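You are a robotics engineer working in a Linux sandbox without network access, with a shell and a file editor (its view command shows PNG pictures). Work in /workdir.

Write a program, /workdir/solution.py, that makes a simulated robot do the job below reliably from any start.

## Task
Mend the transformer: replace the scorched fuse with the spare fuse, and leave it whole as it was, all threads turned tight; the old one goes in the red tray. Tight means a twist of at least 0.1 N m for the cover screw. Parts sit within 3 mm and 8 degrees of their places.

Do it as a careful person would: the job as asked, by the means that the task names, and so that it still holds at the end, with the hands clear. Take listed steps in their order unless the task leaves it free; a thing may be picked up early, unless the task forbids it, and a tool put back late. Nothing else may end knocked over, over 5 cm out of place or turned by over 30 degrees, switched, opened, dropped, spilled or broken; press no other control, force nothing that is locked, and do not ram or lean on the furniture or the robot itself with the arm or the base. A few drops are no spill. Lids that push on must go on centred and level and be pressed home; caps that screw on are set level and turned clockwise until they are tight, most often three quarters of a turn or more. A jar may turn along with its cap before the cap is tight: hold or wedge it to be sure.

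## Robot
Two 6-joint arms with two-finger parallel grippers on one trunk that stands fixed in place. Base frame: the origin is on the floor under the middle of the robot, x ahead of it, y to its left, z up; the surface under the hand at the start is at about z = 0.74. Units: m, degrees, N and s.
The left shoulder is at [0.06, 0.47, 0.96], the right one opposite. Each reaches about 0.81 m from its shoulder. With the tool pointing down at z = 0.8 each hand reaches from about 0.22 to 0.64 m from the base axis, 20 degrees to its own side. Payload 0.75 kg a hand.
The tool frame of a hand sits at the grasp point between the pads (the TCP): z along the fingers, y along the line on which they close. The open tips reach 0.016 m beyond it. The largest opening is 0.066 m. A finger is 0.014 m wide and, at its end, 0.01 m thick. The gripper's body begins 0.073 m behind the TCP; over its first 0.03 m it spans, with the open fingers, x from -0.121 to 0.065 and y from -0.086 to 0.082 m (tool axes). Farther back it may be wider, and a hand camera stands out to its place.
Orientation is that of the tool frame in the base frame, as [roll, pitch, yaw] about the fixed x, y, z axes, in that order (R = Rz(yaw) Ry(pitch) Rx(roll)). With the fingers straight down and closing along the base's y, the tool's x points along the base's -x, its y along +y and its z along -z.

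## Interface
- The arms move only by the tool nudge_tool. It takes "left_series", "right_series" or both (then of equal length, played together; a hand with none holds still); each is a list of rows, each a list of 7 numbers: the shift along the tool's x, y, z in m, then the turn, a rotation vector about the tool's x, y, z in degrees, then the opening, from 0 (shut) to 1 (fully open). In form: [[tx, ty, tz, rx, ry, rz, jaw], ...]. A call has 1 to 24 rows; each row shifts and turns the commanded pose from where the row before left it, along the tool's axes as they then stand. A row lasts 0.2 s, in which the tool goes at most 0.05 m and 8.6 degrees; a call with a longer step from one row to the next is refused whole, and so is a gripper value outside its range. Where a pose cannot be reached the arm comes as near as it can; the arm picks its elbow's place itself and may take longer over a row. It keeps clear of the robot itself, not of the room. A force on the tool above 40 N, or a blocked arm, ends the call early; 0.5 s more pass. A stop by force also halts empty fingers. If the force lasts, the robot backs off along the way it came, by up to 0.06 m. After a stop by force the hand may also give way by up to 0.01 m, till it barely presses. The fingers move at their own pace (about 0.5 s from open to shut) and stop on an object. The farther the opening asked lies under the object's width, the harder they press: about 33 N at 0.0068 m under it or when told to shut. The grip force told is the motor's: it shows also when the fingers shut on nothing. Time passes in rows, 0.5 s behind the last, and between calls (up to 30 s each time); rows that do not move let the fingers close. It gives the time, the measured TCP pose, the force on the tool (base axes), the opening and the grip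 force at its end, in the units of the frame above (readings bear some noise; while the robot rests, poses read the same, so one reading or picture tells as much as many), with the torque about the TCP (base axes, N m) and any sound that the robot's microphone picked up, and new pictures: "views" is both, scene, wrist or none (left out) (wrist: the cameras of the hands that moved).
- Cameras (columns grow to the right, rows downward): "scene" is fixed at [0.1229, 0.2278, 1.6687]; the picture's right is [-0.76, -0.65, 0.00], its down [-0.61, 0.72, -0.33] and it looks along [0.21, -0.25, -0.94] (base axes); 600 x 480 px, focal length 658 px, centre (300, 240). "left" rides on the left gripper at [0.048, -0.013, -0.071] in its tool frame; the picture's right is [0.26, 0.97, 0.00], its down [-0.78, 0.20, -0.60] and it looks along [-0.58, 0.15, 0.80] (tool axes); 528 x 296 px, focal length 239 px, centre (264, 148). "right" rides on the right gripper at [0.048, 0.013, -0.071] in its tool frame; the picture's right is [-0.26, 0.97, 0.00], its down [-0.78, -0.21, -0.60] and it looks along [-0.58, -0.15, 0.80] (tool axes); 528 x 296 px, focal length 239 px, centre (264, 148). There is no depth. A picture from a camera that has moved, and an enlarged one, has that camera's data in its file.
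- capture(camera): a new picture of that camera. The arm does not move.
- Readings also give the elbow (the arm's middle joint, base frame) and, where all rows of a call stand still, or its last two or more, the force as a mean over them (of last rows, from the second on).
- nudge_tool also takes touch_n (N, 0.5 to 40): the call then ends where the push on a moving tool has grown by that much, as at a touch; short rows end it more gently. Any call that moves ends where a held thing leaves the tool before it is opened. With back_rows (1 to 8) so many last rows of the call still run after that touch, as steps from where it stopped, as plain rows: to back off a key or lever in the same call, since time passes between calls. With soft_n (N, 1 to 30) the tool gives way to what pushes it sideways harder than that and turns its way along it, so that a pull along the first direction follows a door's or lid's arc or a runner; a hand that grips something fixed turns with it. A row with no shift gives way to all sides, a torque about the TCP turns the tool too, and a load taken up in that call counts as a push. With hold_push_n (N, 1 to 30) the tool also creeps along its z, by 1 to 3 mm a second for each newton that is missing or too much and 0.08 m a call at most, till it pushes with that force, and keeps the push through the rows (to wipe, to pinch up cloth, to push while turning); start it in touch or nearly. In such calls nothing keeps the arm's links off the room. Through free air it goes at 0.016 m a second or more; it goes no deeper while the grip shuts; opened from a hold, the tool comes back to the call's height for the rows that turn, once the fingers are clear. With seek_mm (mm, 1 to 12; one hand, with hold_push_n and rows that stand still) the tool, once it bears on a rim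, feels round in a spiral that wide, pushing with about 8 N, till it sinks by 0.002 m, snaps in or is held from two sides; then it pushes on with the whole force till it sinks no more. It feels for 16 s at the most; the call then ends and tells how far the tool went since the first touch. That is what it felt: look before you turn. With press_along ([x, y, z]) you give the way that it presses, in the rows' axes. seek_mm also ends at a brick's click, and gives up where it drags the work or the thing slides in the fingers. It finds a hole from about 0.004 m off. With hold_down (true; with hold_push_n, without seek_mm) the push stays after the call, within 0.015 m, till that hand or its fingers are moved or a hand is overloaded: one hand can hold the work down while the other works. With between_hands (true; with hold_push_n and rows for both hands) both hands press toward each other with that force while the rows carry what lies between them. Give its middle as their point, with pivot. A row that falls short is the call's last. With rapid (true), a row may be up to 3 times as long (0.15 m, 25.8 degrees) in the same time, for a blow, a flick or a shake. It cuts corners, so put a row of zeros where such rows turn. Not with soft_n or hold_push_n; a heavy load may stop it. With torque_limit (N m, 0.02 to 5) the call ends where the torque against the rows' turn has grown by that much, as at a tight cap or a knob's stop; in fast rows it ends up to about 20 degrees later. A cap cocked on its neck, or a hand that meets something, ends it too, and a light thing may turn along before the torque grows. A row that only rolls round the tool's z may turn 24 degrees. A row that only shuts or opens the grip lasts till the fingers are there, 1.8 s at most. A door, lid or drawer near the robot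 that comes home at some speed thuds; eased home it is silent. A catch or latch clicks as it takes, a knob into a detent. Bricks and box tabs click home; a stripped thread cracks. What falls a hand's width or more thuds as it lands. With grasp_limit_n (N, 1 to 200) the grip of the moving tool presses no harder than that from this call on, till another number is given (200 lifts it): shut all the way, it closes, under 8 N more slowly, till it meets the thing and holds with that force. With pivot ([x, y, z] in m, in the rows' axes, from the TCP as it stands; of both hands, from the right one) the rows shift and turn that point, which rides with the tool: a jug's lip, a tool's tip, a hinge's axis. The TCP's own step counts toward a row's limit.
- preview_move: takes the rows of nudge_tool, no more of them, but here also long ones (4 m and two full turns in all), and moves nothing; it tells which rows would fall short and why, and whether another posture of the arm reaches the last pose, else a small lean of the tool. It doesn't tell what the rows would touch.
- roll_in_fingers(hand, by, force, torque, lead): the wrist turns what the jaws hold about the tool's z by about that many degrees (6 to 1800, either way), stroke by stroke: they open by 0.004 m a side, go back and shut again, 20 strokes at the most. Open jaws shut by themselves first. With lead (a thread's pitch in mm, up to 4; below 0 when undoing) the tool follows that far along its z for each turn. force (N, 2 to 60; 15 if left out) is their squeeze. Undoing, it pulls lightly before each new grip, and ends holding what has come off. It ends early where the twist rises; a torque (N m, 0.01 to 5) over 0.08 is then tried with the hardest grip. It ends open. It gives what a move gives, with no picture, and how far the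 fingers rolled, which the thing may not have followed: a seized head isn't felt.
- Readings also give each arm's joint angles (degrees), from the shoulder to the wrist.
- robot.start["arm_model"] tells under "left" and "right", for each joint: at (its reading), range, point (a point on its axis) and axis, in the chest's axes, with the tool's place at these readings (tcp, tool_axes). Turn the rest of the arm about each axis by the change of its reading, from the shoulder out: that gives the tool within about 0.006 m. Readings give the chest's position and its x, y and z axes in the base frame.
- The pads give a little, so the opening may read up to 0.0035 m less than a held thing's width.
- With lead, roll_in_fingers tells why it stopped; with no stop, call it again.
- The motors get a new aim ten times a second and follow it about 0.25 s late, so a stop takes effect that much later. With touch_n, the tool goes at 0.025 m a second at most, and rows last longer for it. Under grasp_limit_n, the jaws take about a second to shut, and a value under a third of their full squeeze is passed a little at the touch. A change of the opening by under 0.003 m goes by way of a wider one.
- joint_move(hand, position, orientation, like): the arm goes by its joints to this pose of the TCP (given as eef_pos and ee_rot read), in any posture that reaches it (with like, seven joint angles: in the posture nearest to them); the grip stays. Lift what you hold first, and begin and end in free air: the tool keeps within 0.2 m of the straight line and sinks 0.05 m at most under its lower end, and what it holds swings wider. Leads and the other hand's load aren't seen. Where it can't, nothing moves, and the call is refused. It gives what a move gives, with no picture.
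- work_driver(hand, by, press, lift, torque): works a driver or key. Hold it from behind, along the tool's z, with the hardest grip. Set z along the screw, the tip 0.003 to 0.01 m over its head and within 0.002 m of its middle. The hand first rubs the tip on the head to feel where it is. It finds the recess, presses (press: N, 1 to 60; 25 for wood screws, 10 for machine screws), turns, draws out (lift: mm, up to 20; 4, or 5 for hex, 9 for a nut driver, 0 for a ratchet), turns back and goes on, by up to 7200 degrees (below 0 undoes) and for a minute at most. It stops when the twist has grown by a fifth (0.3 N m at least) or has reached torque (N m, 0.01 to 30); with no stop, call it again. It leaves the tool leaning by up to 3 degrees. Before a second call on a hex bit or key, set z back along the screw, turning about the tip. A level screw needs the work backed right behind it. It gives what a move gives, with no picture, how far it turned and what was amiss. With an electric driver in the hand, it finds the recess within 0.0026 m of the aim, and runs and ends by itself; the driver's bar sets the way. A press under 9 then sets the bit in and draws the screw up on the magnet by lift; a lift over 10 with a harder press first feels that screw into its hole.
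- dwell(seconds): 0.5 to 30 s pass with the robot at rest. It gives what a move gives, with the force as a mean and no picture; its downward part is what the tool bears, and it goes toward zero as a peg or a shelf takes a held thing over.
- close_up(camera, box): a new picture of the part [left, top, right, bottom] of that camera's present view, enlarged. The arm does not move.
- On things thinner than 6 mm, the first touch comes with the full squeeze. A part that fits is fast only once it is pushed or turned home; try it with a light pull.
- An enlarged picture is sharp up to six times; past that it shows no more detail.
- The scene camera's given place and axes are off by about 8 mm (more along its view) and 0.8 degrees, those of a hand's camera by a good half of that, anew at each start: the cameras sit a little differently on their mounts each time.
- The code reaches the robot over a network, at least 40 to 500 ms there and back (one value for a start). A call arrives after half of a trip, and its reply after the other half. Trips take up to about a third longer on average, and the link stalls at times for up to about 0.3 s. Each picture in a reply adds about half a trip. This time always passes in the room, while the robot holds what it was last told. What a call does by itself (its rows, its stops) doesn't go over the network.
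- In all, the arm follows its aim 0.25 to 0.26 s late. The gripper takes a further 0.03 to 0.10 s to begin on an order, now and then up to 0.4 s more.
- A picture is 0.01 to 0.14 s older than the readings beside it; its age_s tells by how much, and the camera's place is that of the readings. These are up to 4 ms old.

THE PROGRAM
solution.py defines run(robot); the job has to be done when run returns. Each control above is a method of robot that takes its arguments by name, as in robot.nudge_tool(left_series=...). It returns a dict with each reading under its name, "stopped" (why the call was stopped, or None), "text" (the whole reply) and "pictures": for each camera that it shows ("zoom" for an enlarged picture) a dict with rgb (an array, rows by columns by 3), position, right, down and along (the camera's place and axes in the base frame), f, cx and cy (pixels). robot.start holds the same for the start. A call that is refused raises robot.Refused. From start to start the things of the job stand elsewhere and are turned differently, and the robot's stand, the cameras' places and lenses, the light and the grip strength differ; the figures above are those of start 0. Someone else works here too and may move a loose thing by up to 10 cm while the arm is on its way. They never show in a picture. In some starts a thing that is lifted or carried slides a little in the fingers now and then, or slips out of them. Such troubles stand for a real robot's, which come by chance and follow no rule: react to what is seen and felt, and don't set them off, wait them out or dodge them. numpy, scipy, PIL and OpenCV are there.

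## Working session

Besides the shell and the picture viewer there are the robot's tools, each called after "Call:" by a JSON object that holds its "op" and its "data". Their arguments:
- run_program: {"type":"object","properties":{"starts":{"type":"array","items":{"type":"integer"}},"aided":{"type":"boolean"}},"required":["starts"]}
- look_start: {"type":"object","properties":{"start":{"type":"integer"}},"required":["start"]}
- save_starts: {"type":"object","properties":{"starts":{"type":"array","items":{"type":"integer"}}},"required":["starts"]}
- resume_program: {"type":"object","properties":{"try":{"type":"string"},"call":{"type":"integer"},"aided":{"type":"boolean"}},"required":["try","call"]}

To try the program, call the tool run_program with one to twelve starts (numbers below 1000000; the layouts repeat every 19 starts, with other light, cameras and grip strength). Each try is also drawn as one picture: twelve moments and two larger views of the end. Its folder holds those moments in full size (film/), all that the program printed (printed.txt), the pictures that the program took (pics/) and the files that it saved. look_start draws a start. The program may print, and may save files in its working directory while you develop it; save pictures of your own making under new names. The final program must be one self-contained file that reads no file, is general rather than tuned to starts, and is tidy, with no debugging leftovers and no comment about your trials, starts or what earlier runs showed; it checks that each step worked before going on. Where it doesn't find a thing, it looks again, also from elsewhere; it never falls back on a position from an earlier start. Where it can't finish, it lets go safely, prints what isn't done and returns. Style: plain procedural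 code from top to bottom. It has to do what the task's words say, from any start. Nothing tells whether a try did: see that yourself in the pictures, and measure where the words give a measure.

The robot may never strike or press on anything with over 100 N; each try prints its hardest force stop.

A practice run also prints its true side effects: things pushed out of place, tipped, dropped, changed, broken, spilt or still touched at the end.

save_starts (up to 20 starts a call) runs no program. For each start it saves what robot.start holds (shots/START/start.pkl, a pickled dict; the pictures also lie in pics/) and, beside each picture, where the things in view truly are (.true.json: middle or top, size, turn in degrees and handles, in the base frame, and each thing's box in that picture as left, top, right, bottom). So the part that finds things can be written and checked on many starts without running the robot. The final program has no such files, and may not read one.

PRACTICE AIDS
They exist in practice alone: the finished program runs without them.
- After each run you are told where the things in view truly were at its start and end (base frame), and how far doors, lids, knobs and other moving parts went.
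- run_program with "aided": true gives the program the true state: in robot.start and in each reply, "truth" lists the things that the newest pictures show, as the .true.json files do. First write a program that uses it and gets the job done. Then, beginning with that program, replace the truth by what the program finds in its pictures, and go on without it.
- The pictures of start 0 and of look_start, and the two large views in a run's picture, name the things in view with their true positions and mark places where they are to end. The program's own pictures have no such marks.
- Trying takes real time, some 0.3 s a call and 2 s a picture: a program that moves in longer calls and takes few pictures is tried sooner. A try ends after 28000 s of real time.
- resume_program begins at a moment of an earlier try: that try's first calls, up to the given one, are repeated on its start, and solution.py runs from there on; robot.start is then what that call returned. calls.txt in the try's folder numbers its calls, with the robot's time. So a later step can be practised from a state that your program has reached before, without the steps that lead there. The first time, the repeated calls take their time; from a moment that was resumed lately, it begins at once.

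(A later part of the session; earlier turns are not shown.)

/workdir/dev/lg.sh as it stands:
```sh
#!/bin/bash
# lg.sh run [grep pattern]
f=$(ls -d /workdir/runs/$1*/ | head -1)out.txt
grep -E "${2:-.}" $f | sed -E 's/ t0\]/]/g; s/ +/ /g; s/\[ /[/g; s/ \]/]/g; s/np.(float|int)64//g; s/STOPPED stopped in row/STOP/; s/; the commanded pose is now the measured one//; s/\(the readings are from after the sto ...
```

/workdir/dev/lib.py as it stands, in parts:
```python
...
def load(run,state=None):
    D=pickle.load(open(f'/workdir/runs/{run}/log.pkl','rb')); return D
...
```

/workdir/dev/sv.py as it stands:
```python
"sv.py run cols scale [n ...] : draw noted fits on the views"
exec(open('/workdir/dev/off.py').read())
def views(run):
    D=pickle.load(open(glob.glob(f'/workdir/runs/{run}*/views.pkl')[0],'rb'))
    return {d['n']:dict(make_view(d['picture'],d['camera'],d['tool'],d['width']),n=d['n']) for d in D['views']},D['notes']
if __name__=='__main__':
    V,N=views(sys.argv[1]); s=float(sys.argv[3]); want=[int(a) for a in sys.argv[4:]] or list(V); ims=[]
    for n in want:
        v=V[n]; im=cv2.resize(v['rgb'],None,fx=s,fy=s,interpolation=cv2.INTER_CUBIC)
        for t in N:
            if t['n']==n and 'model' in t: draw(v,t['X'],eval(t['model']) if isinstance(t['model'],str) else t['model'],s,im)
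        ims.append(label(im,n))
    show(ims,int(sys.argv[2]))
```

```bash
cd /workdir; dev/lg.sh 047_start58 . 220 | sed -n '/MARK fit/,$p' | head -32; cat runs/047_start58/printed.txt | head -3
```

```text
189 t319 MARK fit_spare
189 t319 shortfall rest .0 .319 [. . .]
189 t319 relay .01 right 20 [.31 -.29]
189 t319 travel right [.32 .07 .86] z .862 room .025
191 t331 recognise rest [(0.6)] [.32 .11 .76]
191 t331 travel right [.32 .11 .83] z .825 room .025
193 t334 locate .781 [-1.3 -. -1.1 .9 -.4 -.1]
193 t334 travel right [.32 .11 .81] z .82 room .024
195 t336 locate .576 [-4.9 -.9 .5 .1 -. .]
199 t340 locate .59 [-1.4 -.5 -.8 -. . .]
201 t342 locate .348 [1.3 1.8 .3 -. -.3 -.4]
201 t342 at fuse [-. .21 .95] F=[1.4, 3.6, 4.2] Tz=0.0 w=26.0 
202 t344 TROUBLE fit_spare the fingers missed the spare fuse [cover [.305, -.137, .767] y-10] [base [.314, -.036, .768] y-12] [screw [.305, -.136, .791] y-37] [spare [.319, .114, .764] y-96 t24] [scorched [.439, .12, .74
204 t347 shortfall rest .0 .321 [. . .]
204 t347 relay .01 right 20 [.31 -.29]
204 t347 travel right [.31 .07 .86] z .82 room .024
206 t358 recognise rest [(0.66)] [.32 .11 .76]
206 t358 travel right [.32 .11 .82] z .825 room .025
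208 t360 locate .741 [.7 -1.6 .6 -5. .3 .1]
208 t360 travel right [.34 .11 .81] z .82 room .024
210 t362 locate .595 [-4.5 -.9 -.2 -.3 -.1 -.1]
214 t367 locate .604 [-1.4 -2. -.7 -.2 -.1 .1]
216 t369 locate .347 [-1.5 -.6 . -.2 -.2 -.]
216 t369 at fuse [4.26 -.3 .82] F=[-2.7, -6.7, 3.1] Tz=0.1 w=26.1 
218 t371 locate .35 [.2 -.4 .1 -.2 -. .1]
218 t371 at fuse [2.66 .4 4.58] F=[-5.5, -12.2, 3.1] Tz=0.07 w=26.1 
220 t372 locate .356 [-.1 -.1 . -.2 -.2 -.1]
220 t372 at fuse [.47 -.29 4.7] F=[-1.8, -3.9, 3.1] Tz=0.07 w=26.1 
221 t374 travel right [.25 -.36 1.05] z .82 room .024
223 t379 travel left [.3 .32 1.08] z 1.059 room .025
225 t382 travel left [.3 .12 1.08] z 1.075 room .025
227 t385 travel left [.25 .36 1.05] z 1.05 room .025
fit_spare: the fingers missed the spare fuse
fit_spare: the fingers missed the spare fuse
fit_spare: the spare fuse is out of reach
```

View /workdir/runs/047_start58/film.png

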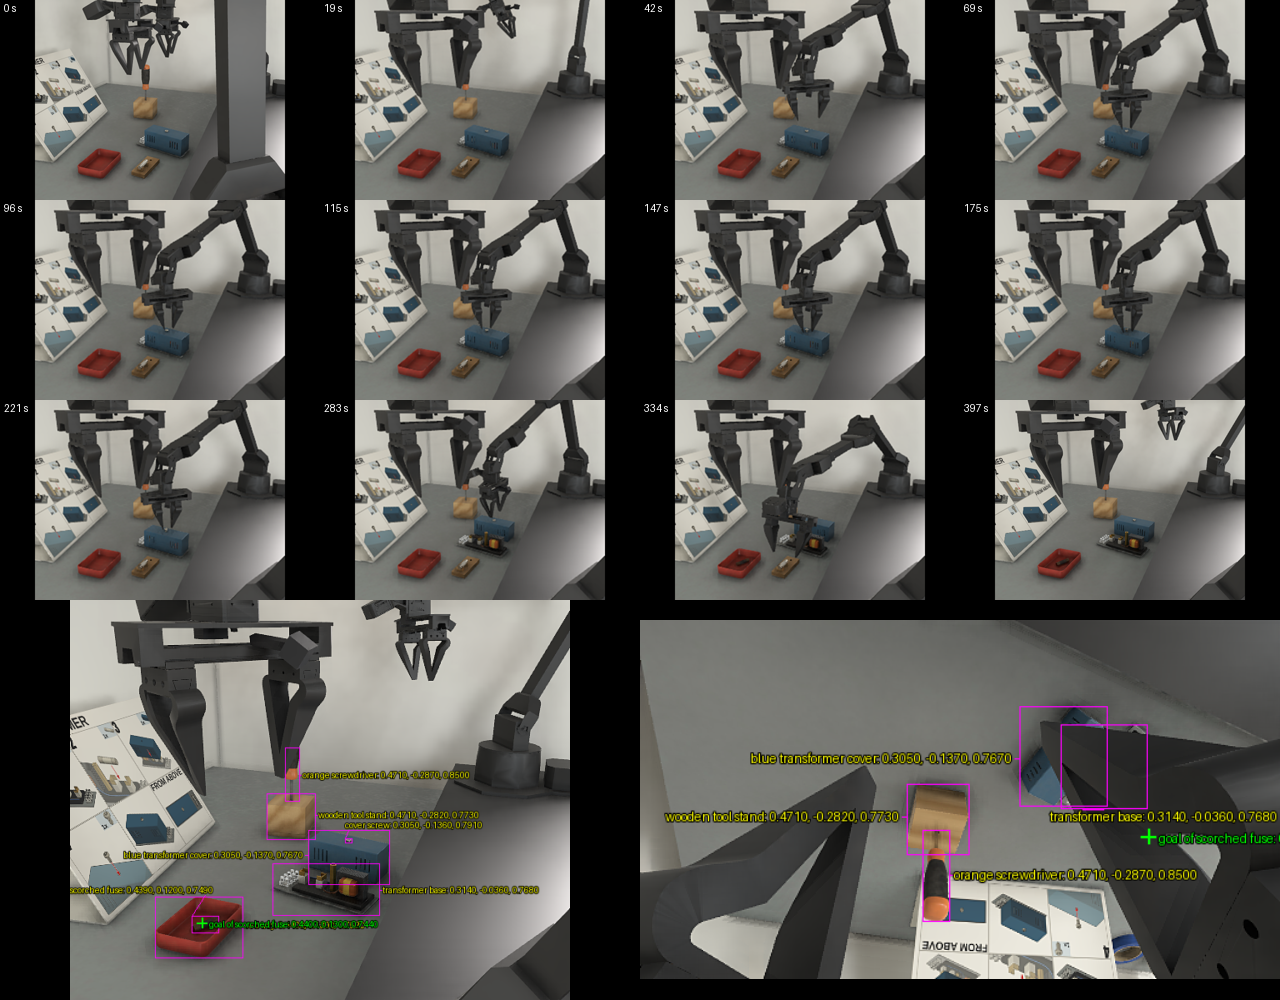

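```bash
cd /workdir; python3 dev/sv.py 047_start58 2 1.3 193 195 199 201; python3 - <<'E'
import pickle,numpy as np
np.set_printoptions(precision=4,suppress=True,linewidth=200)
D=pickle.load(open('runs/047_start58/views.pkl','rb'))
for t in D['notes']:
    if 191<=t['n']<=220 and 'X' in t: print(t['n'],t['X'][:3,3])
E
```

```text
191 [0.3239 0.1097 0.7634]
193 [0.3241 0.111  0.7624]
195 [0.3212 0.1182 0.7635]
199 [0.321  0.1196 0.7627]
201 [0.3226 0.118  0.7631]
206 [0.323  0.1131 0.7631]
208 [0.3213 0.1127 0.7637]
210 [0.3405 0.112  0.763 ]
214 [0.3387 0.1137 0.7623]
216 [0.3384 0.1153 0.7623]
218 [0.338  0.1152 0.7625]
220 [0.338  0.1153 0.7625]
```

View /workdir/tmp/v.png

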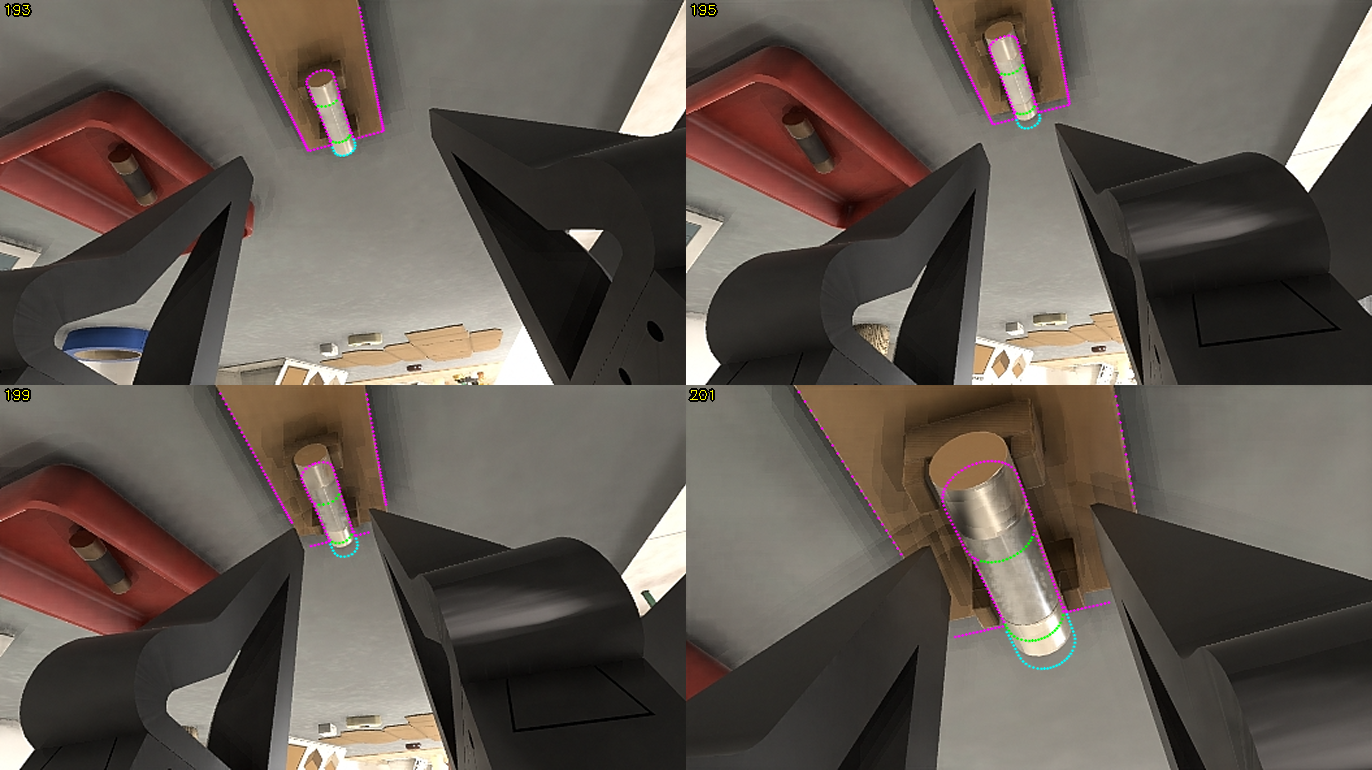

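```bash
cd /workdir; dev/lg.sh 047_start57 . 200 | sed -n '/MARK fit/,$p' | grep -E 'short|drawn|SHORT|recogn|TROUBLE|relay' | cut -c1-150 | head -14;  dev/lg.sh 047_start57 . 250 | sed -n '/MARK close/,$p' | grep -E 'seat|SHORT|in hand|offset|TROUBLE|STOP|parking' | sed 's/Tz.*w=/w=/; s/\[screw.*//' | cut -c1-190| head -24
```

```text
176 t274 shortfall rest .032 .209 [1.33 -9.69 -.66]
178 t278 recognise rest [(0.14)] [.22 .22 .76]
190 t297 recognise rest [(0.97), (0.9), (0.89), (0.24), (0.11), (0.11)] [.22 .22 .77]
192 t304 recognise rest [(0.11)] [.22 .22 .76]
204 t323 recognise rest [(0.96), (0.94), (0.83), (0.24), (0.11), (0.1)] [.22 .22 .77]
206 t330 recognise rest [(0.59)] [.22 .22 .76]
208 t332 shortfall rest .035 .192 [-13.89 -28.97 -.66]
212 t337 SHORT left row 1 (row 1: the arm would meet the robot's body; short by .0 m and .0 degrees) [66.1, 23.6, .0, 119.8, -11.7, 41.7, 81.6] [.2215
213 t338 SHORT left row 1 (row 1: the arm would meet the robot's body; short by .002 m and .0 degrees) [66.1, 23.7, .0, 119.8, -11.7, 41.6, 81.6] [.22
213 t338 drawn [.14 -.08 -.09 -.09 -.04 .01] F=[.5, -1.7, 4.0] Tz=0.1 w=4.1 
214 t339 SHORT left row 1 (row 1: the arm would meet the robot's body; short by .002 m and .0 degrees) [66.1, 23.7, .0, 119.8, -11.7, 41.6, 81.6] [.22
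214 t339 drawn [.04 .12 -.19 .01 -.01 .01] F=[.6, -1.3, 3.7] Tz=0.1 w=4.1 
215 t340 SHORT left row 1 (row 1: the arm would meet the robot's body; short by .002 m and .0 degrees) [66.1, 23.7, .0, 119.8, -11.7, 41.6, 81.6] [.22
215 t340 drawn [.04 .22 -.29 .01 -.01 .01] F=[-.5, -1.3, 2.1] Tz=0.09 w=4.1 
515 t948 seat [267.18 2.73 797.75] 797.311 [base [.256, -.007, .768] y-106]
528 t962 cover in hand .661 [.8 .1 . . -.6 .1] F=[-2.2, 2.2, 3.1] w=53.7 [cover [.303, .229, .768] y-84]
531 t967 cover in hand .625 [-.4 -.1 .2 -.2 -.3 -.2] F=[-.6, .1, -9.0] w=53.7 [cover [.303, .23, .837] y-85]
533 t971 cover in hand .661 [.8 . .1 -.1 .3 .1] F=[-4.0, 7.7, -.7] w=53.7 [cover [.251, -.012, .845] y-105 t1]
537 t978 cover in hand .664 [1.7 -. -.1 .1 .1 -.] F=[.7, -2.4, 5.7] w=53.5 [cover [.256, -.014, .819] y-105 t1]
539 t981 cover in hand .673 [.8 -.1 -.4 -. 10. -.2] F=[1.5, -6.6, 11.6] w=53.5 [cover [.255, -.015, .809] y-106 t9]
539 t981 TROUBLE close_transformer the cover meets something on its way down [cover [.255, -.015, .809] y-106 t9] [base [.256, -.007, .768] y-106] 
540 t984 parking .032 2766
542 t994 cover in hand .667 [-. -.1 -.1 -.1 1.4 .] F=[1.7, -1.7, 2.8] w=53.8 [cover [.342, .22, .838] y-84 t3]
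546 t1000 cover in hand .55 [-. . -. . .1 .] F=[1.1, -2.3, 4.1] w=53.8 [cover [.333, .219, .812] y-85]
548 t1004 cover in hand .705 [.3 -.9 1.8 -1.2 -4.1 -3.3] F=[2.3, -1.1, 4.3] w=53.8 [cover [.332, .22, .796] y-85]
548 t1004 TROUBLE close_transformer the cover meets something on its way down [cover [.332, .22, .796] y-85] [base [.256, -.007, .768] y-106] 
549 t1007 parking .032 2766
551 t1016 cover in hand .705 [-. -.2 .1 .1 .4 .3] F=[-6.4, 4.1, -.8] w=53.8 [cover [.333, .221, .836] y-82 t5]
555 t1021 cover in hand .685 [-.2 -1.4 1.8 -.2 1.3 1.1] F=[.4, .5, 1.6] w=53.8 [cover [.333, .224, .807] y-82 t5]
557 t1024 cover in hand .639 [. -.1 -. .2 -.1 -.] F=[1.2, -2.0, 3.7] w=53.8 [cover [.336, .22, .792] y-83 t3]
559 t1027 cover in hand .667 [-.4 -.2 .2 .1 -. .] F=[1.8, -1.4, 2.5] w=53.8 [cover [.336, .221, .778] y-83 t3]
562 t1033 cover in hand .679 [-.4 -.2 .5 -.2 -.5 .1] F=[1.0, .0, 2.7] w=53.8 [cover [.338, .22, .77] y-83 t2]
562 t1033 offset [. 1.7 9.3 .2 -.8 .2] F=[1.0, .0, 2.7] w=53.8 
562 t1033 TROUBLE close_transformer the cover cannot be put down [cover [.338, .22, .77] y-83 t2] [base [.256, -.007, .768] y-106] 
563 t1037 parking .032 2766
565 t1045 cover in hand .709 [. .7 -1. .3 -.7 -.5] F=[.0, .5, -8.0] w=53.8 [cover [.336, .219, .836] y-83 t3]
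569 t1051 cover in hand .697 [. -.9 1.2 -.2 1. .8] F=[1.9, -.7, 4.0] w=53.8 [cover [.335, .222, .803] y-82 t4]
571 t1055 cover in hand .701 [.1 -1. 1.2 .1 1. .8] F=[.9, -1.5, 3.8] w=53.8 [cover [.337, .221, .792] y-83 t3]
```

```bash
cd /workdir; dev/lg.sh 047_start54 'short|drawn|SHORT|inspect|TROUBLE|released' 210 | sed 's/\[spare.*//' | cut -c1-190 | head -30
```

```text
18 t38 SHORT left row 3 (row 3: the arm would meet the robot's body; short by .008 m and .0 degrees) [71.5, 32.2, .0, 83.3, .1, 64.2, -7.6] [.2126, .0123, .8532]
20 t38 inspect -2.978 [3.13 -2.29] [screw [.226, -.036, .796] y-83] [cover [.226, -.036, .772] y-83]
20 t38 shortfall base .013 .244 [13.71 .34 .]
35 t57 drawn [.18 -.21 .05 .47 .48 -.65] F=[-8.8, 19.1, 8.2] Tz=0.05 w=9.0 
36 t59 drawn [3.47 -3.87 .21 .61 .95 -1.66] F=[-12.4, 20.3, 9.6] Tz=0.01 w=8.9 
37 t60 drawn [6.6 -5.67 .58 .4 .94 -2.2] F=[-12.8, 16.7, 8.6] Tz=0.0 w=8.9 
38 t61 drawn [12.8 -6.09 1.97 .17 .94 -2.35] F=[-12.6, 18.2, 10.5] Tz=-.01 w=8.9 
43 t69 inspect 1.351 [-1.15 -.35] [screw [.233, -.042, .796] y-80] [cover [.233, -.042, .772] y-82]
43 t69 shortfall base .005 .251 [13.99 3.25 -1.13]
59 t90 drawn [.01 . -. .01 -. -.09] F=[-7.3, 16.2, -.2] Tz=0.09 w=9.2 
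60 t91 drawn [1.11 -.43 .08 .06 -.01 -.47] F=[-7.5, 16.3, -.2] Tz=0.11 w=9.2 
61 t92 drawn [3.54 -1.56 .54 -.1 .09 -.74] F=[-9.3, 15.9, .1] Tz=0.08 w=9.2 
66 t98 inspect 1.536 [-1.23 -.28] [screw [.235, -.044, .796] y-80] [cover [.235, -.044, .772] y-81]
176 t275 inspect 8.187 [-1.72 -.77] [screw [.235, -.047, .802] y35] [cover [.235, -.046, .772] y-81]
204 t308 released [cover [.268, .269, .767] y-110] [base [.237, -.06, .768] y-81] [screw [.269, .269, .791] y6]
231 t340 shortfall rest .0 .367 [18.13 1.74 -1.8]
321 t441 TROUBLE close_transformer the cover slipped out of the fingers [cover [.269, .269, .767] y-110] [base [.235, -.055, .768] y-82] [screw [.269, .27, .791] y6] 
378 t509 released [cover [.233, -.041, .772] y-82] [base [.235, -.055, .768] y-82] [screw [.233, -.041, .802] y33]
383 t513 inspect 7.637 [1.45 -.11] [screw [.233, -.041, .802] y33] [cover [.233, -.041, .772] y-82]
501 t720 inspect 2.087 [1.71 -.2] [screw [.228, -.038, .796] y9] [cover [.228, -.038, .772] y-81]
501 t720 TROUBLE tighten_screw the cover screw sticks before it is down [cover [.228, -.038, .772] y-81] [base [.23, -.052, .768] y-81] [screw [.228, -.038, .796] y9] 
543 t782 inspect 2.737 [2.25 -.26] [screw [.228, -.039, .796] y2] [cover [.229, -.038, .772] y-82]
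543 t782 TROUBLE tighten_screw the cover screw sticks before it is down [cover [.229, -.038, .772] y-82] [base [.23, -.053, .768] y-82] [screw [.228, -.039, .796] y2] 
584 t841 inspect 2.556 [2.23 -.56] [screw [.229, -.04, .796] y-3] [cover [.23, -.04, .772] y-83]
584 t841 TROUBLE tighten_screw the cover screw sticks before it is down [cover [.23, -.04, .772] y-83] [base [.231, -.054, .768] y-83] [screw [.229, -.04, .796] y-3] 
598 t857 TROUBLE tighten_screw the cover screw is not to be seen [cover [.23, -.04, .772] y-83] [base [.231, -.054, .768] y-83] [screw [.229, -.04, .796] y-3] 
647 t934 TROUBLE tighten_screw the cover screw is not to be seen [cover [.233, -.05, .772] y-82] [base [.234, -.064, .768] y-81] [screw [.232, -.05, .796] y-2] 
656 t948 TROUBLE tighten_screw the cover screw is not to be seen [cover [.233, -.05, .772] y-82] [base [.234, -.064, .768] y-81] [screw [.232, -.05, .796] y-2] 
```

```bash
cd /workdir && ls && wc -l src/* && cat mk.sh && ls dev && cat src/80_fuse*
```

```text
dev
mk.sh
pics
runs
shots
solution.py
src
start0
tmp
   82 src/10_geom.py
   64 src/20_models.py
  225 src/30_vision.py
   88 src/40_detect.py
  216 src/50_arm.py
  212 src/60_plan.py
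  163 src/65_look.py
  173 src/70_screw.py
  191 src/75_cover.py
  304 src/80_fuse.py
  106 src/90_run.py
 1824 total
#!/bin/bash
cd /workdir; cat src/[1-9]*.py dev/hook.py "$@" > solution.py; python3 -m pyflakes solution.py 2>/dev/null | grep -v -e redefinition -e 'imported but' | head; python3 -c "import ast;ast.parse(open('/workdir/solution.py').read())"
a1.py
a10.py
a11.py
a12.py
a2.py
a20.py
a21.py
a22.py
a3.py
a4.py
a5.py
a6.py
a7.py
a8.py
a9.py
b1.py
b2.py
b3.py
b4.py
b5.py
base0.py
ctl.py
ctl2.py
e1.py
e10.py
e2.py
e3.py
e4.py
e5.py
e6.py
e7.py
e8.py
e9.py
f1.py
f2.py
f3.py
f4.py
f5.py
f6.py
f7.py
f8.py
fing.py
g1.py
g2.py
g3.py
g4.py
g5.py
g6.py
g7.py
hook.py
kin.py
lg.sh
lib.py
main.py
mfit.py
models.py
mv.py
off.py
pk.sh
sub.py
sv.py
util.py
vis0.py
vis1.py
vis2.py
# ---------------------------------------------------------------- the fuses

HOLDER = placed(BASE, inv(SEAT))  # the base, seen from the fuse's place in it
PITCHES = (0, 10, 20, 30)


def seat_grip(hand):
    """The tool's pose at the clips, in the base's frame."""
    return max((SEAT @ turn(z=flip) @ fuse_grip() for flip in (0, 180)),
               key=lambda G: ease(hand, S["place"]["base"] @ G, ["base", "scorched", "spare"]))


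def find_base(hand):
    """Fix the pose of the open base; it shows which end of the transformer is which."""
    grip = best_grip(hand, "base", COVER_GRIP)
    travel(hand, within_reach(hand, S["place"]["base"] @ shift(z=0.06) @ grip @ shift(x=0.04)), OPEN)
    view = hand_view(hand)
    X, share = max((locate(view, BASE, S["place"]["base"] @ turn(z=flip), 0.02, tilt=2) for flip in (0, 180)),
                   key=lambda f: f[1])
    if share < 0.45:
        survey(["base"])
        approach(hand, "base", seat_grip(hand))
    else:
        remember("base", X)
    travel(hand, S["place"]["base"] @ shift(z=0.05) @ seat_grip(hand), OPEN)
    pinpoint(hand, "base", BASE, 0.008, square_up=True)
    pinpoint(hand, "base", BASE, 0.003)
    say("base", S["place"]["base"][:3, 3], heading(S["place"]["base"]), tr("base"))  #D


def close_on_fuse(hand, name, model, grip, opening):
    """Come down on the fuse, checking by eye where it lies between the fingers, and shut them."""
    travel(hand, shift(z=0.035) @ S["place"][name] @ grip, opening)
    X = pinpoint(hand, name, model, 0.02)
    settle(hand, shift(z=0.013) @ X @ grip, 1.5 * MM)
    X = pinpoint(hand, name, model, 0.004)
    move(hand, shift(z=2 * MM) @ X @ grip, step=0.012)
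    for _ in range(4):
        X = pinpoint(hand, name, model, 0.002, close_view(hand, X[:3, 3], 0.06))
        miss = (inv(X @ grip) @ tool(hand))[:3, 3]
        say("at fuse", miss * 1e3, st(hand))  #D
        if abs(miss[0]) < 1.5 * MM and abs(miss[1]) < 2.5 * MM and miss[2] > -1.5 * MM:
            break
        if "robot's body" in S["now"]["text"]:
            S["trunk"] += [6 * MM, 0]
            raise Failed(f"the trunk keeps the hand from the {name} fuse")
        sink(hand, X @ grip, tries=1)
    play(hand, [(STILL, 0.22), (STILL, SHUT)])
    if not 7 * MM < width(hand) < 11.5 * MM:
        raise Failed(f"the fingers missed the {name} fuse")
    S["ground"][hand] = X[2, 3] - {"table": 5.3, "rest": 24, "clips": 32}[S["where"][name]] * MM
    take_load(hand, name, X @ turn(z=0 if grip[0, 0] > 0 else 180))
    say("gripped", name, tr(name))  #D


def fuse_in_hand(hand, margin=0.0):
    """The fuse's pose in the tool's frame; a new one is taken if it matches the view better by the margin."""
    check_grip(hand)
    name, held = S["load"][hand]
    guess = tool(hand) @ held
    view = close_view(hand, guess[:3, 3], 0.06)
    kept = fit([view], PLAIN_FUSE, guess, [0.2 * MM] * 3 + [0.1, 0.5, 0.5], (2,))[1]
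    X, share = max((fit([view], PLAIN_FUSE, guess @ shift(x * MM, 0, z * MM), [3 * MM, 0.4 * MM, 3 * MM, 0.1, 5, 1], (5, 3, 2, 2))
                    for x in range(-12, 13, 4) for z in (0, -3)), key=lambda f: f[1] - 10 * norm(f[0][:3, 3] - guess[:3, 3]))
    say("fuse in hand", name, kept, share, off(guess, X), (inv(tool(hand)) @ X)[:3, 3] * 1e3); note(model=PLAIN_FUSE, X=X)  #D
    if share >= max(0.75, kept + margin):
        S["load"][hand] = (name, inv(tool(hand)) @ X)
    return S["load"][hand][1]


def pull_fuse(hand, name):
    """Draw a fuse out of the clips, a little at a time, since the light base comes up with it at first."""
    find_base(hand)
    S["place"][name] = S["place"]["base"] @ SEAT
    close_on_fuse(hand, name, THINGS[name]["model"] + HOLDER, inv(SEAT) @ seat_grip(hand) @ shift(z=-MM), AJAR)
    for _ in range(6):
        rise_by(hand, 0.007)
        say("pull", st(hand))  #D
        if heard("pop"):
            break
    rise_by(hand, 0.035)
    check_grip(hand)


def find_rest(hand, grip):
    approach(hand, "rest", grip)
    travel(hand, shift(z=0.05) @ S["place"]["rest"] @ grip)
    pinpoint(hand, "rest", BOARD + FUSE, 0.012, square_up=True)


def draw_out_rest():
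    """If the spare lies too near the trunk for a hand, slide its rest a little away under the shut fingertips."""
    hand = min(HANDS, key=lambda h: stretch(h, S["place"]["rest"] @ DOWN))

    def lacking():
        return shortfall(hand, "rest", [(S["place"]["rest"] @ fuse_grip(), AJAR)], ["rest", "spare"])

    for _ in range(3):
        if lacking() < 5 * MM:
            return
        touches = [shift(38 * MM, 0, TIPS - 12 * MM) @ turn(z=yaw) @ DOWN for yaw in range(0, 360, 30)]
        touch = max(touches, key=lambda G: ease(hand, S["place"]["rest"] @ G, ["rest", "spare"]))
        find_rest(hand, touch)
        distance = lacking()
        settle(hand, shift(z=0.022) @ S["place"]["rest"] @ touch, 2 * MM, opening=0.05)
        move(hand, shift(z=0.004) @ S["place"]["rest"] @ touch, step=0.01)
        play(hand, [(STILL, 0.05)] * 6, hold_push_n=4)
        remember("rest", drag(hand, "rest", distance, hold_push_n=4) @ S["place"]["rest"])
        rise_by(hand, 0.05)
        find_rest(hand, touch)
        say("rest", tr("spare", "rest"))  #D


def pick_fuse(hand, name, pitch):
    """Lift a fuse off its rest or off the table."""
    if S["where"][name] == "rest":
        model = BOARD + FUSE
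        find_rest(hand, best_grip(hand, "rest", fuse_grip(pitch), ["spare"]))
    else:
        model = PLAIN_FUSE if name == "spare" else SCORCHED
        approach(hand, name, best_grip(hand, name, fuse_grip(pitch)))
    close_on_fuse(hand, name, model, best_grip(hand, name, fuse_grip(pitch), ["rest"]), AJAR)
    rise_by(hand, 0.04)
    fuse_in_hand(hand)


def take_fuse(hand, name, pitch=0):
    """Pick up a fuse from where it is thought to be. After two misses there, it is looked for elsewhere."""
    try:
        if S["where"][name] == "clips":
            pull_fuse(hand, name)
        else:
            pick_fuse(hand, name, pitch)
    except Failed:
        S["misses"] += hand not in S["load"]
        if S["misses"] == 2:
            home, S["misses"] = S["home"][name], 0
            loose = S["where"][name] == home and recognise(name, overview(*OVERVIEWS[0]))
            S["where"][name] = "table" if loose else home
            remember("rest", S["place"]["rest"])
        raise
    S["misses"] = 0


def lay_fuse(hand, X):
    """Lay the held fuse on the table at the pose X."""
    name, held = S["load"][hand]
    X = max((X @ turn(z=flip) for flip in (0, 180)), key=lambda Y: ease(hand, Y @ inv(held), [name]))
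    X[2, 3] = S["ground"][hand] + 5.3 * MM
    travel(hand, shift(z=0.04) @ X @ inv(held), ignore=[name])
    check_grip(hand)
    settle(hand, shift(z=0.018) @ X @ inv(held), 2 * MM)
    move(hand, shift(z=0.004) @ X @ inv(held), step=0.01)
    play(hand, [(STILL, SHUT)] * 5, hold_push_n=2, press_along=list(tool(hand)[2, :3] * -1))
    say("laid", off(X, tool(hand) @ held), st(hand))  #D
    play(hand, [(STILL, 0.2), (STILL, NARROW), (STILL, AJAR)])
    S["place"][name], S["where"][name] = X, "table"
    del S["load"][hand]
    rise_by(hand, 0.05)
    hand_view(hand); say("lies", tr(name))  #D


def drop_in_tray(hand):
    """Let the old fuse go low inside the tray; False if this hand cannot get there."""
    held = S["load"][hand][1]
    if release_pose(hand, held)[0] < 0:
        return False
    look_at_tray(hand)
    score, T = release_pose(hand, held)
    say("release", score, lean(T))  #D
    if score < 0:
        return False
    travel(hand, within_reach(hand, shift(z=0.035) @ T, 0.592), ignore=["scorched"])
    move(hand, T, step=0.012)
    say("over tray", off(T, tool(hand)), st(hand))  #D
    check_grip(hand)
    set_jaws(hand, NARROW, 3)
    S["place"]["scorched"], S["where"]["scorched"] = level(T[:2, 3], TABLE + 5.3 * MM, 0), "table"
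    del S["load"][hand]
    rise_by(hand, 0.05, SHUT)
    return True


def bin_old_fuse(hand):
    """Take the old fuse to the tray, by way of the table and the other hand if it must be."""
    if S["where"]["scorched"] != "tray":
        if S["where"]["scorched"] == "table":
            hand, pitch = fetcher("scorched")
            take_fuse(hand, "scorched", pitch)
        else:
            take_fuse(hand, "scorched")
        if not drop_in_tray(hand):
            other = HANDS[hand == "left"]
            _, spot, pitch = max(((*relay_place(hand, other, p, "scorched"), p) for p in (0, 10, 20)),
                                 key=lambda option: option[0] - 4e-4 * option[2])
            lay_fuse(hand, spot)
            hand = other
            take_fuse(hand, "scorched", pitch)
            if not drop_in_tray(hand):
                raise Failed("the tray is out of reach")
        if not tray_filled(look_at_tray(hand)) and not tray_filled_from_above():
            raise Failed("the scorched fuse is not in the tray")
    S["where"]["scorched"] = "tray"
    S["place"].pop("scorched", None)


def tray_filled_from_above():
    """Look into the tray from other sides, since its near wall hides a strip of its floor."""
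    return any(recognise("tray", [view]) and tray_filled(view) for view in overview(*OVERVIEWS[0]))


def ease_at_fuse(hand, name, pitch):
    grip = best_grip(hand, name, fuse_grip(pitch), ["rest"])
    return ease(hand, S["place"][name] @ grip, [name, "rest"])


def fetcher(name):
    """The hand and the pitch with which a fuse is easiest to pick up."""
    return max(((hand, pitch) for hand in HANDS for pitch in PITCHES),
               key=lambda way: ease_at_fuse(way[0], name, way[1]) - 6e-4 * way[1])


def bring_spare(hand):
    """If the hand cannot take the spare upright where it lies, move it to where it can."""
    if S["where"]["spare"] == "rest":
        draw_out_rest()
    if ease_at_fuse(hand, "spare", 0) > 0.005:
        return
    options = []
    for carrier in HANDS:
        for pitch in PITCHES:
            if ease_at_fuse(carrier, "spare", pitch) > 0:
                score, spot = relay_place(hand, carrier, pitch, "spare")
                options.append((min(score, ease_at_fuse(carrier, "spare", pitch)) - 6e-4 * pitch, carrier, pitch, spot))
    score, carrier, pitch, spot = max(options, key=lambda option: option[0], default=(-1, None, None, None))
    say("relay", score, carrier, pitch, spot if spot is None else spot[:2, 3])  #D
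    if score < -0.03:
        raise Failed("the spare fuse is out of reach")
    take_fuse(carrier, "spare", pitch)
    lay_fuse(carrier, spot)


def press_in(hand):
    """Set one end of the fuse in its clip, slide it up to the stop, level it and press; True if it snaps."""
    grip = seat_grip(hand) @ shift(z=11.5 * MM) @ DOWN
    travel(hand, S["place"]["base"] @ grip @ shift(z=0.045) @ inv(S["load"][hand][1]), ignore=["spare"])
    held = fuse_in_hand(hand, 0.15)
    if abs(held[0, 3]) > 3.8 * MM:
        raise Failed("the spare fuse is not held by its middle")
    side = 1 if held[0, 3] > 0 else -1

    def aim(along, height):
        return S["place"]["base"] @ grip @ shift(along * side * MM, 0, height * MM) @ turn(y=-8 * side) @ inv(held)

    def along():
        say("fuse at", off(S["place"]["base"] @ grip, tool(hand) @ held), side, st(hand))  #D
        return (inv(S["place"]["base"] @ grip) @ tool(hand) @ held)[0, 3] * side

    pinpoint(hand, "base", BASE, 0.012)
    settle(hand, aim(3, 30), 2 * MM)
    pinpoint(hand, "base", BASE, 0.004)
    move(hand, aim(3, 16), step=0.008)
    pinpoint(hand, "base", BASE, 0.002)
    sink(hand, aim(3, 11))
    along()  #D
    creep(hand, aim(3, 4), step=1.5 * MM)
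    snapped = heard("snap")
    for _ in range(4):
        if along() > -1.2 * MM and not snapped:
            creep(hand, aim(-2.2, 3), step=1.5 * MM)
            snapped = heard("snap")
    levelling = [(held @ turn(y=2 * min(k, 4) * side) @ inv(held), SHUT) for k in range(1, 10)]
    for path, force in ((levelling, 8), ([(STILL, SHUT)] * 8, 20), ([(STILL, SHUT)] * 8, 1)):
        play(hand, path, hold_push_n=force)
        snapped = snapped or heard("snap")
        along(); hand_view(hand); say("press", force, tr("spare", "base"))  #D
    return snapped


def fit_spare(hand):
    """Press the spare into the clips; it is in when it has snapped and is seen to lie there."""
    if S["where"]["spare"] != "clips":
        bring_spare(hand)
        find_base(hand)
    take_fuse(hand, "spare")
    for _ in range(3):
        if press_in(hand):
            break
        rise_by(hand, 0.02)
    else:
        raise Failed("the spare fuse did not snap in")
    set_jaws(hand, NARROW)
    S["where"]["spare"] = S["home"]["spare"] = "clips"
    del S["load"][hand]
    rise_by(hand, 0.04)
    popped = heard("pop")
    set_jaws(hand, OPEN)
    seat = S["place"]["spare"] = pinpoint(hand, "base", BASE, 0.02) @ SEAT
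    view = close_view(hand, seat[:3, 3], 0.06)
    X, share = fit([view], PLAIN_FUSE + placed(HOLDER, STILL, outlined=False), seat, [1 * MM] * 3 + [0.1, 5, 5])
    say("seated", share, off(seat, X), tr("spare", "base")); note(model=FUSE, X=X)  #D
    if popped or share < 0.35 or norm(X[:3, 3] - seat[:3, 3]) > 4 * MM:
        raise Failed("the spare fuse does not lie in its clips")
    del S["place"]["spare"]
```

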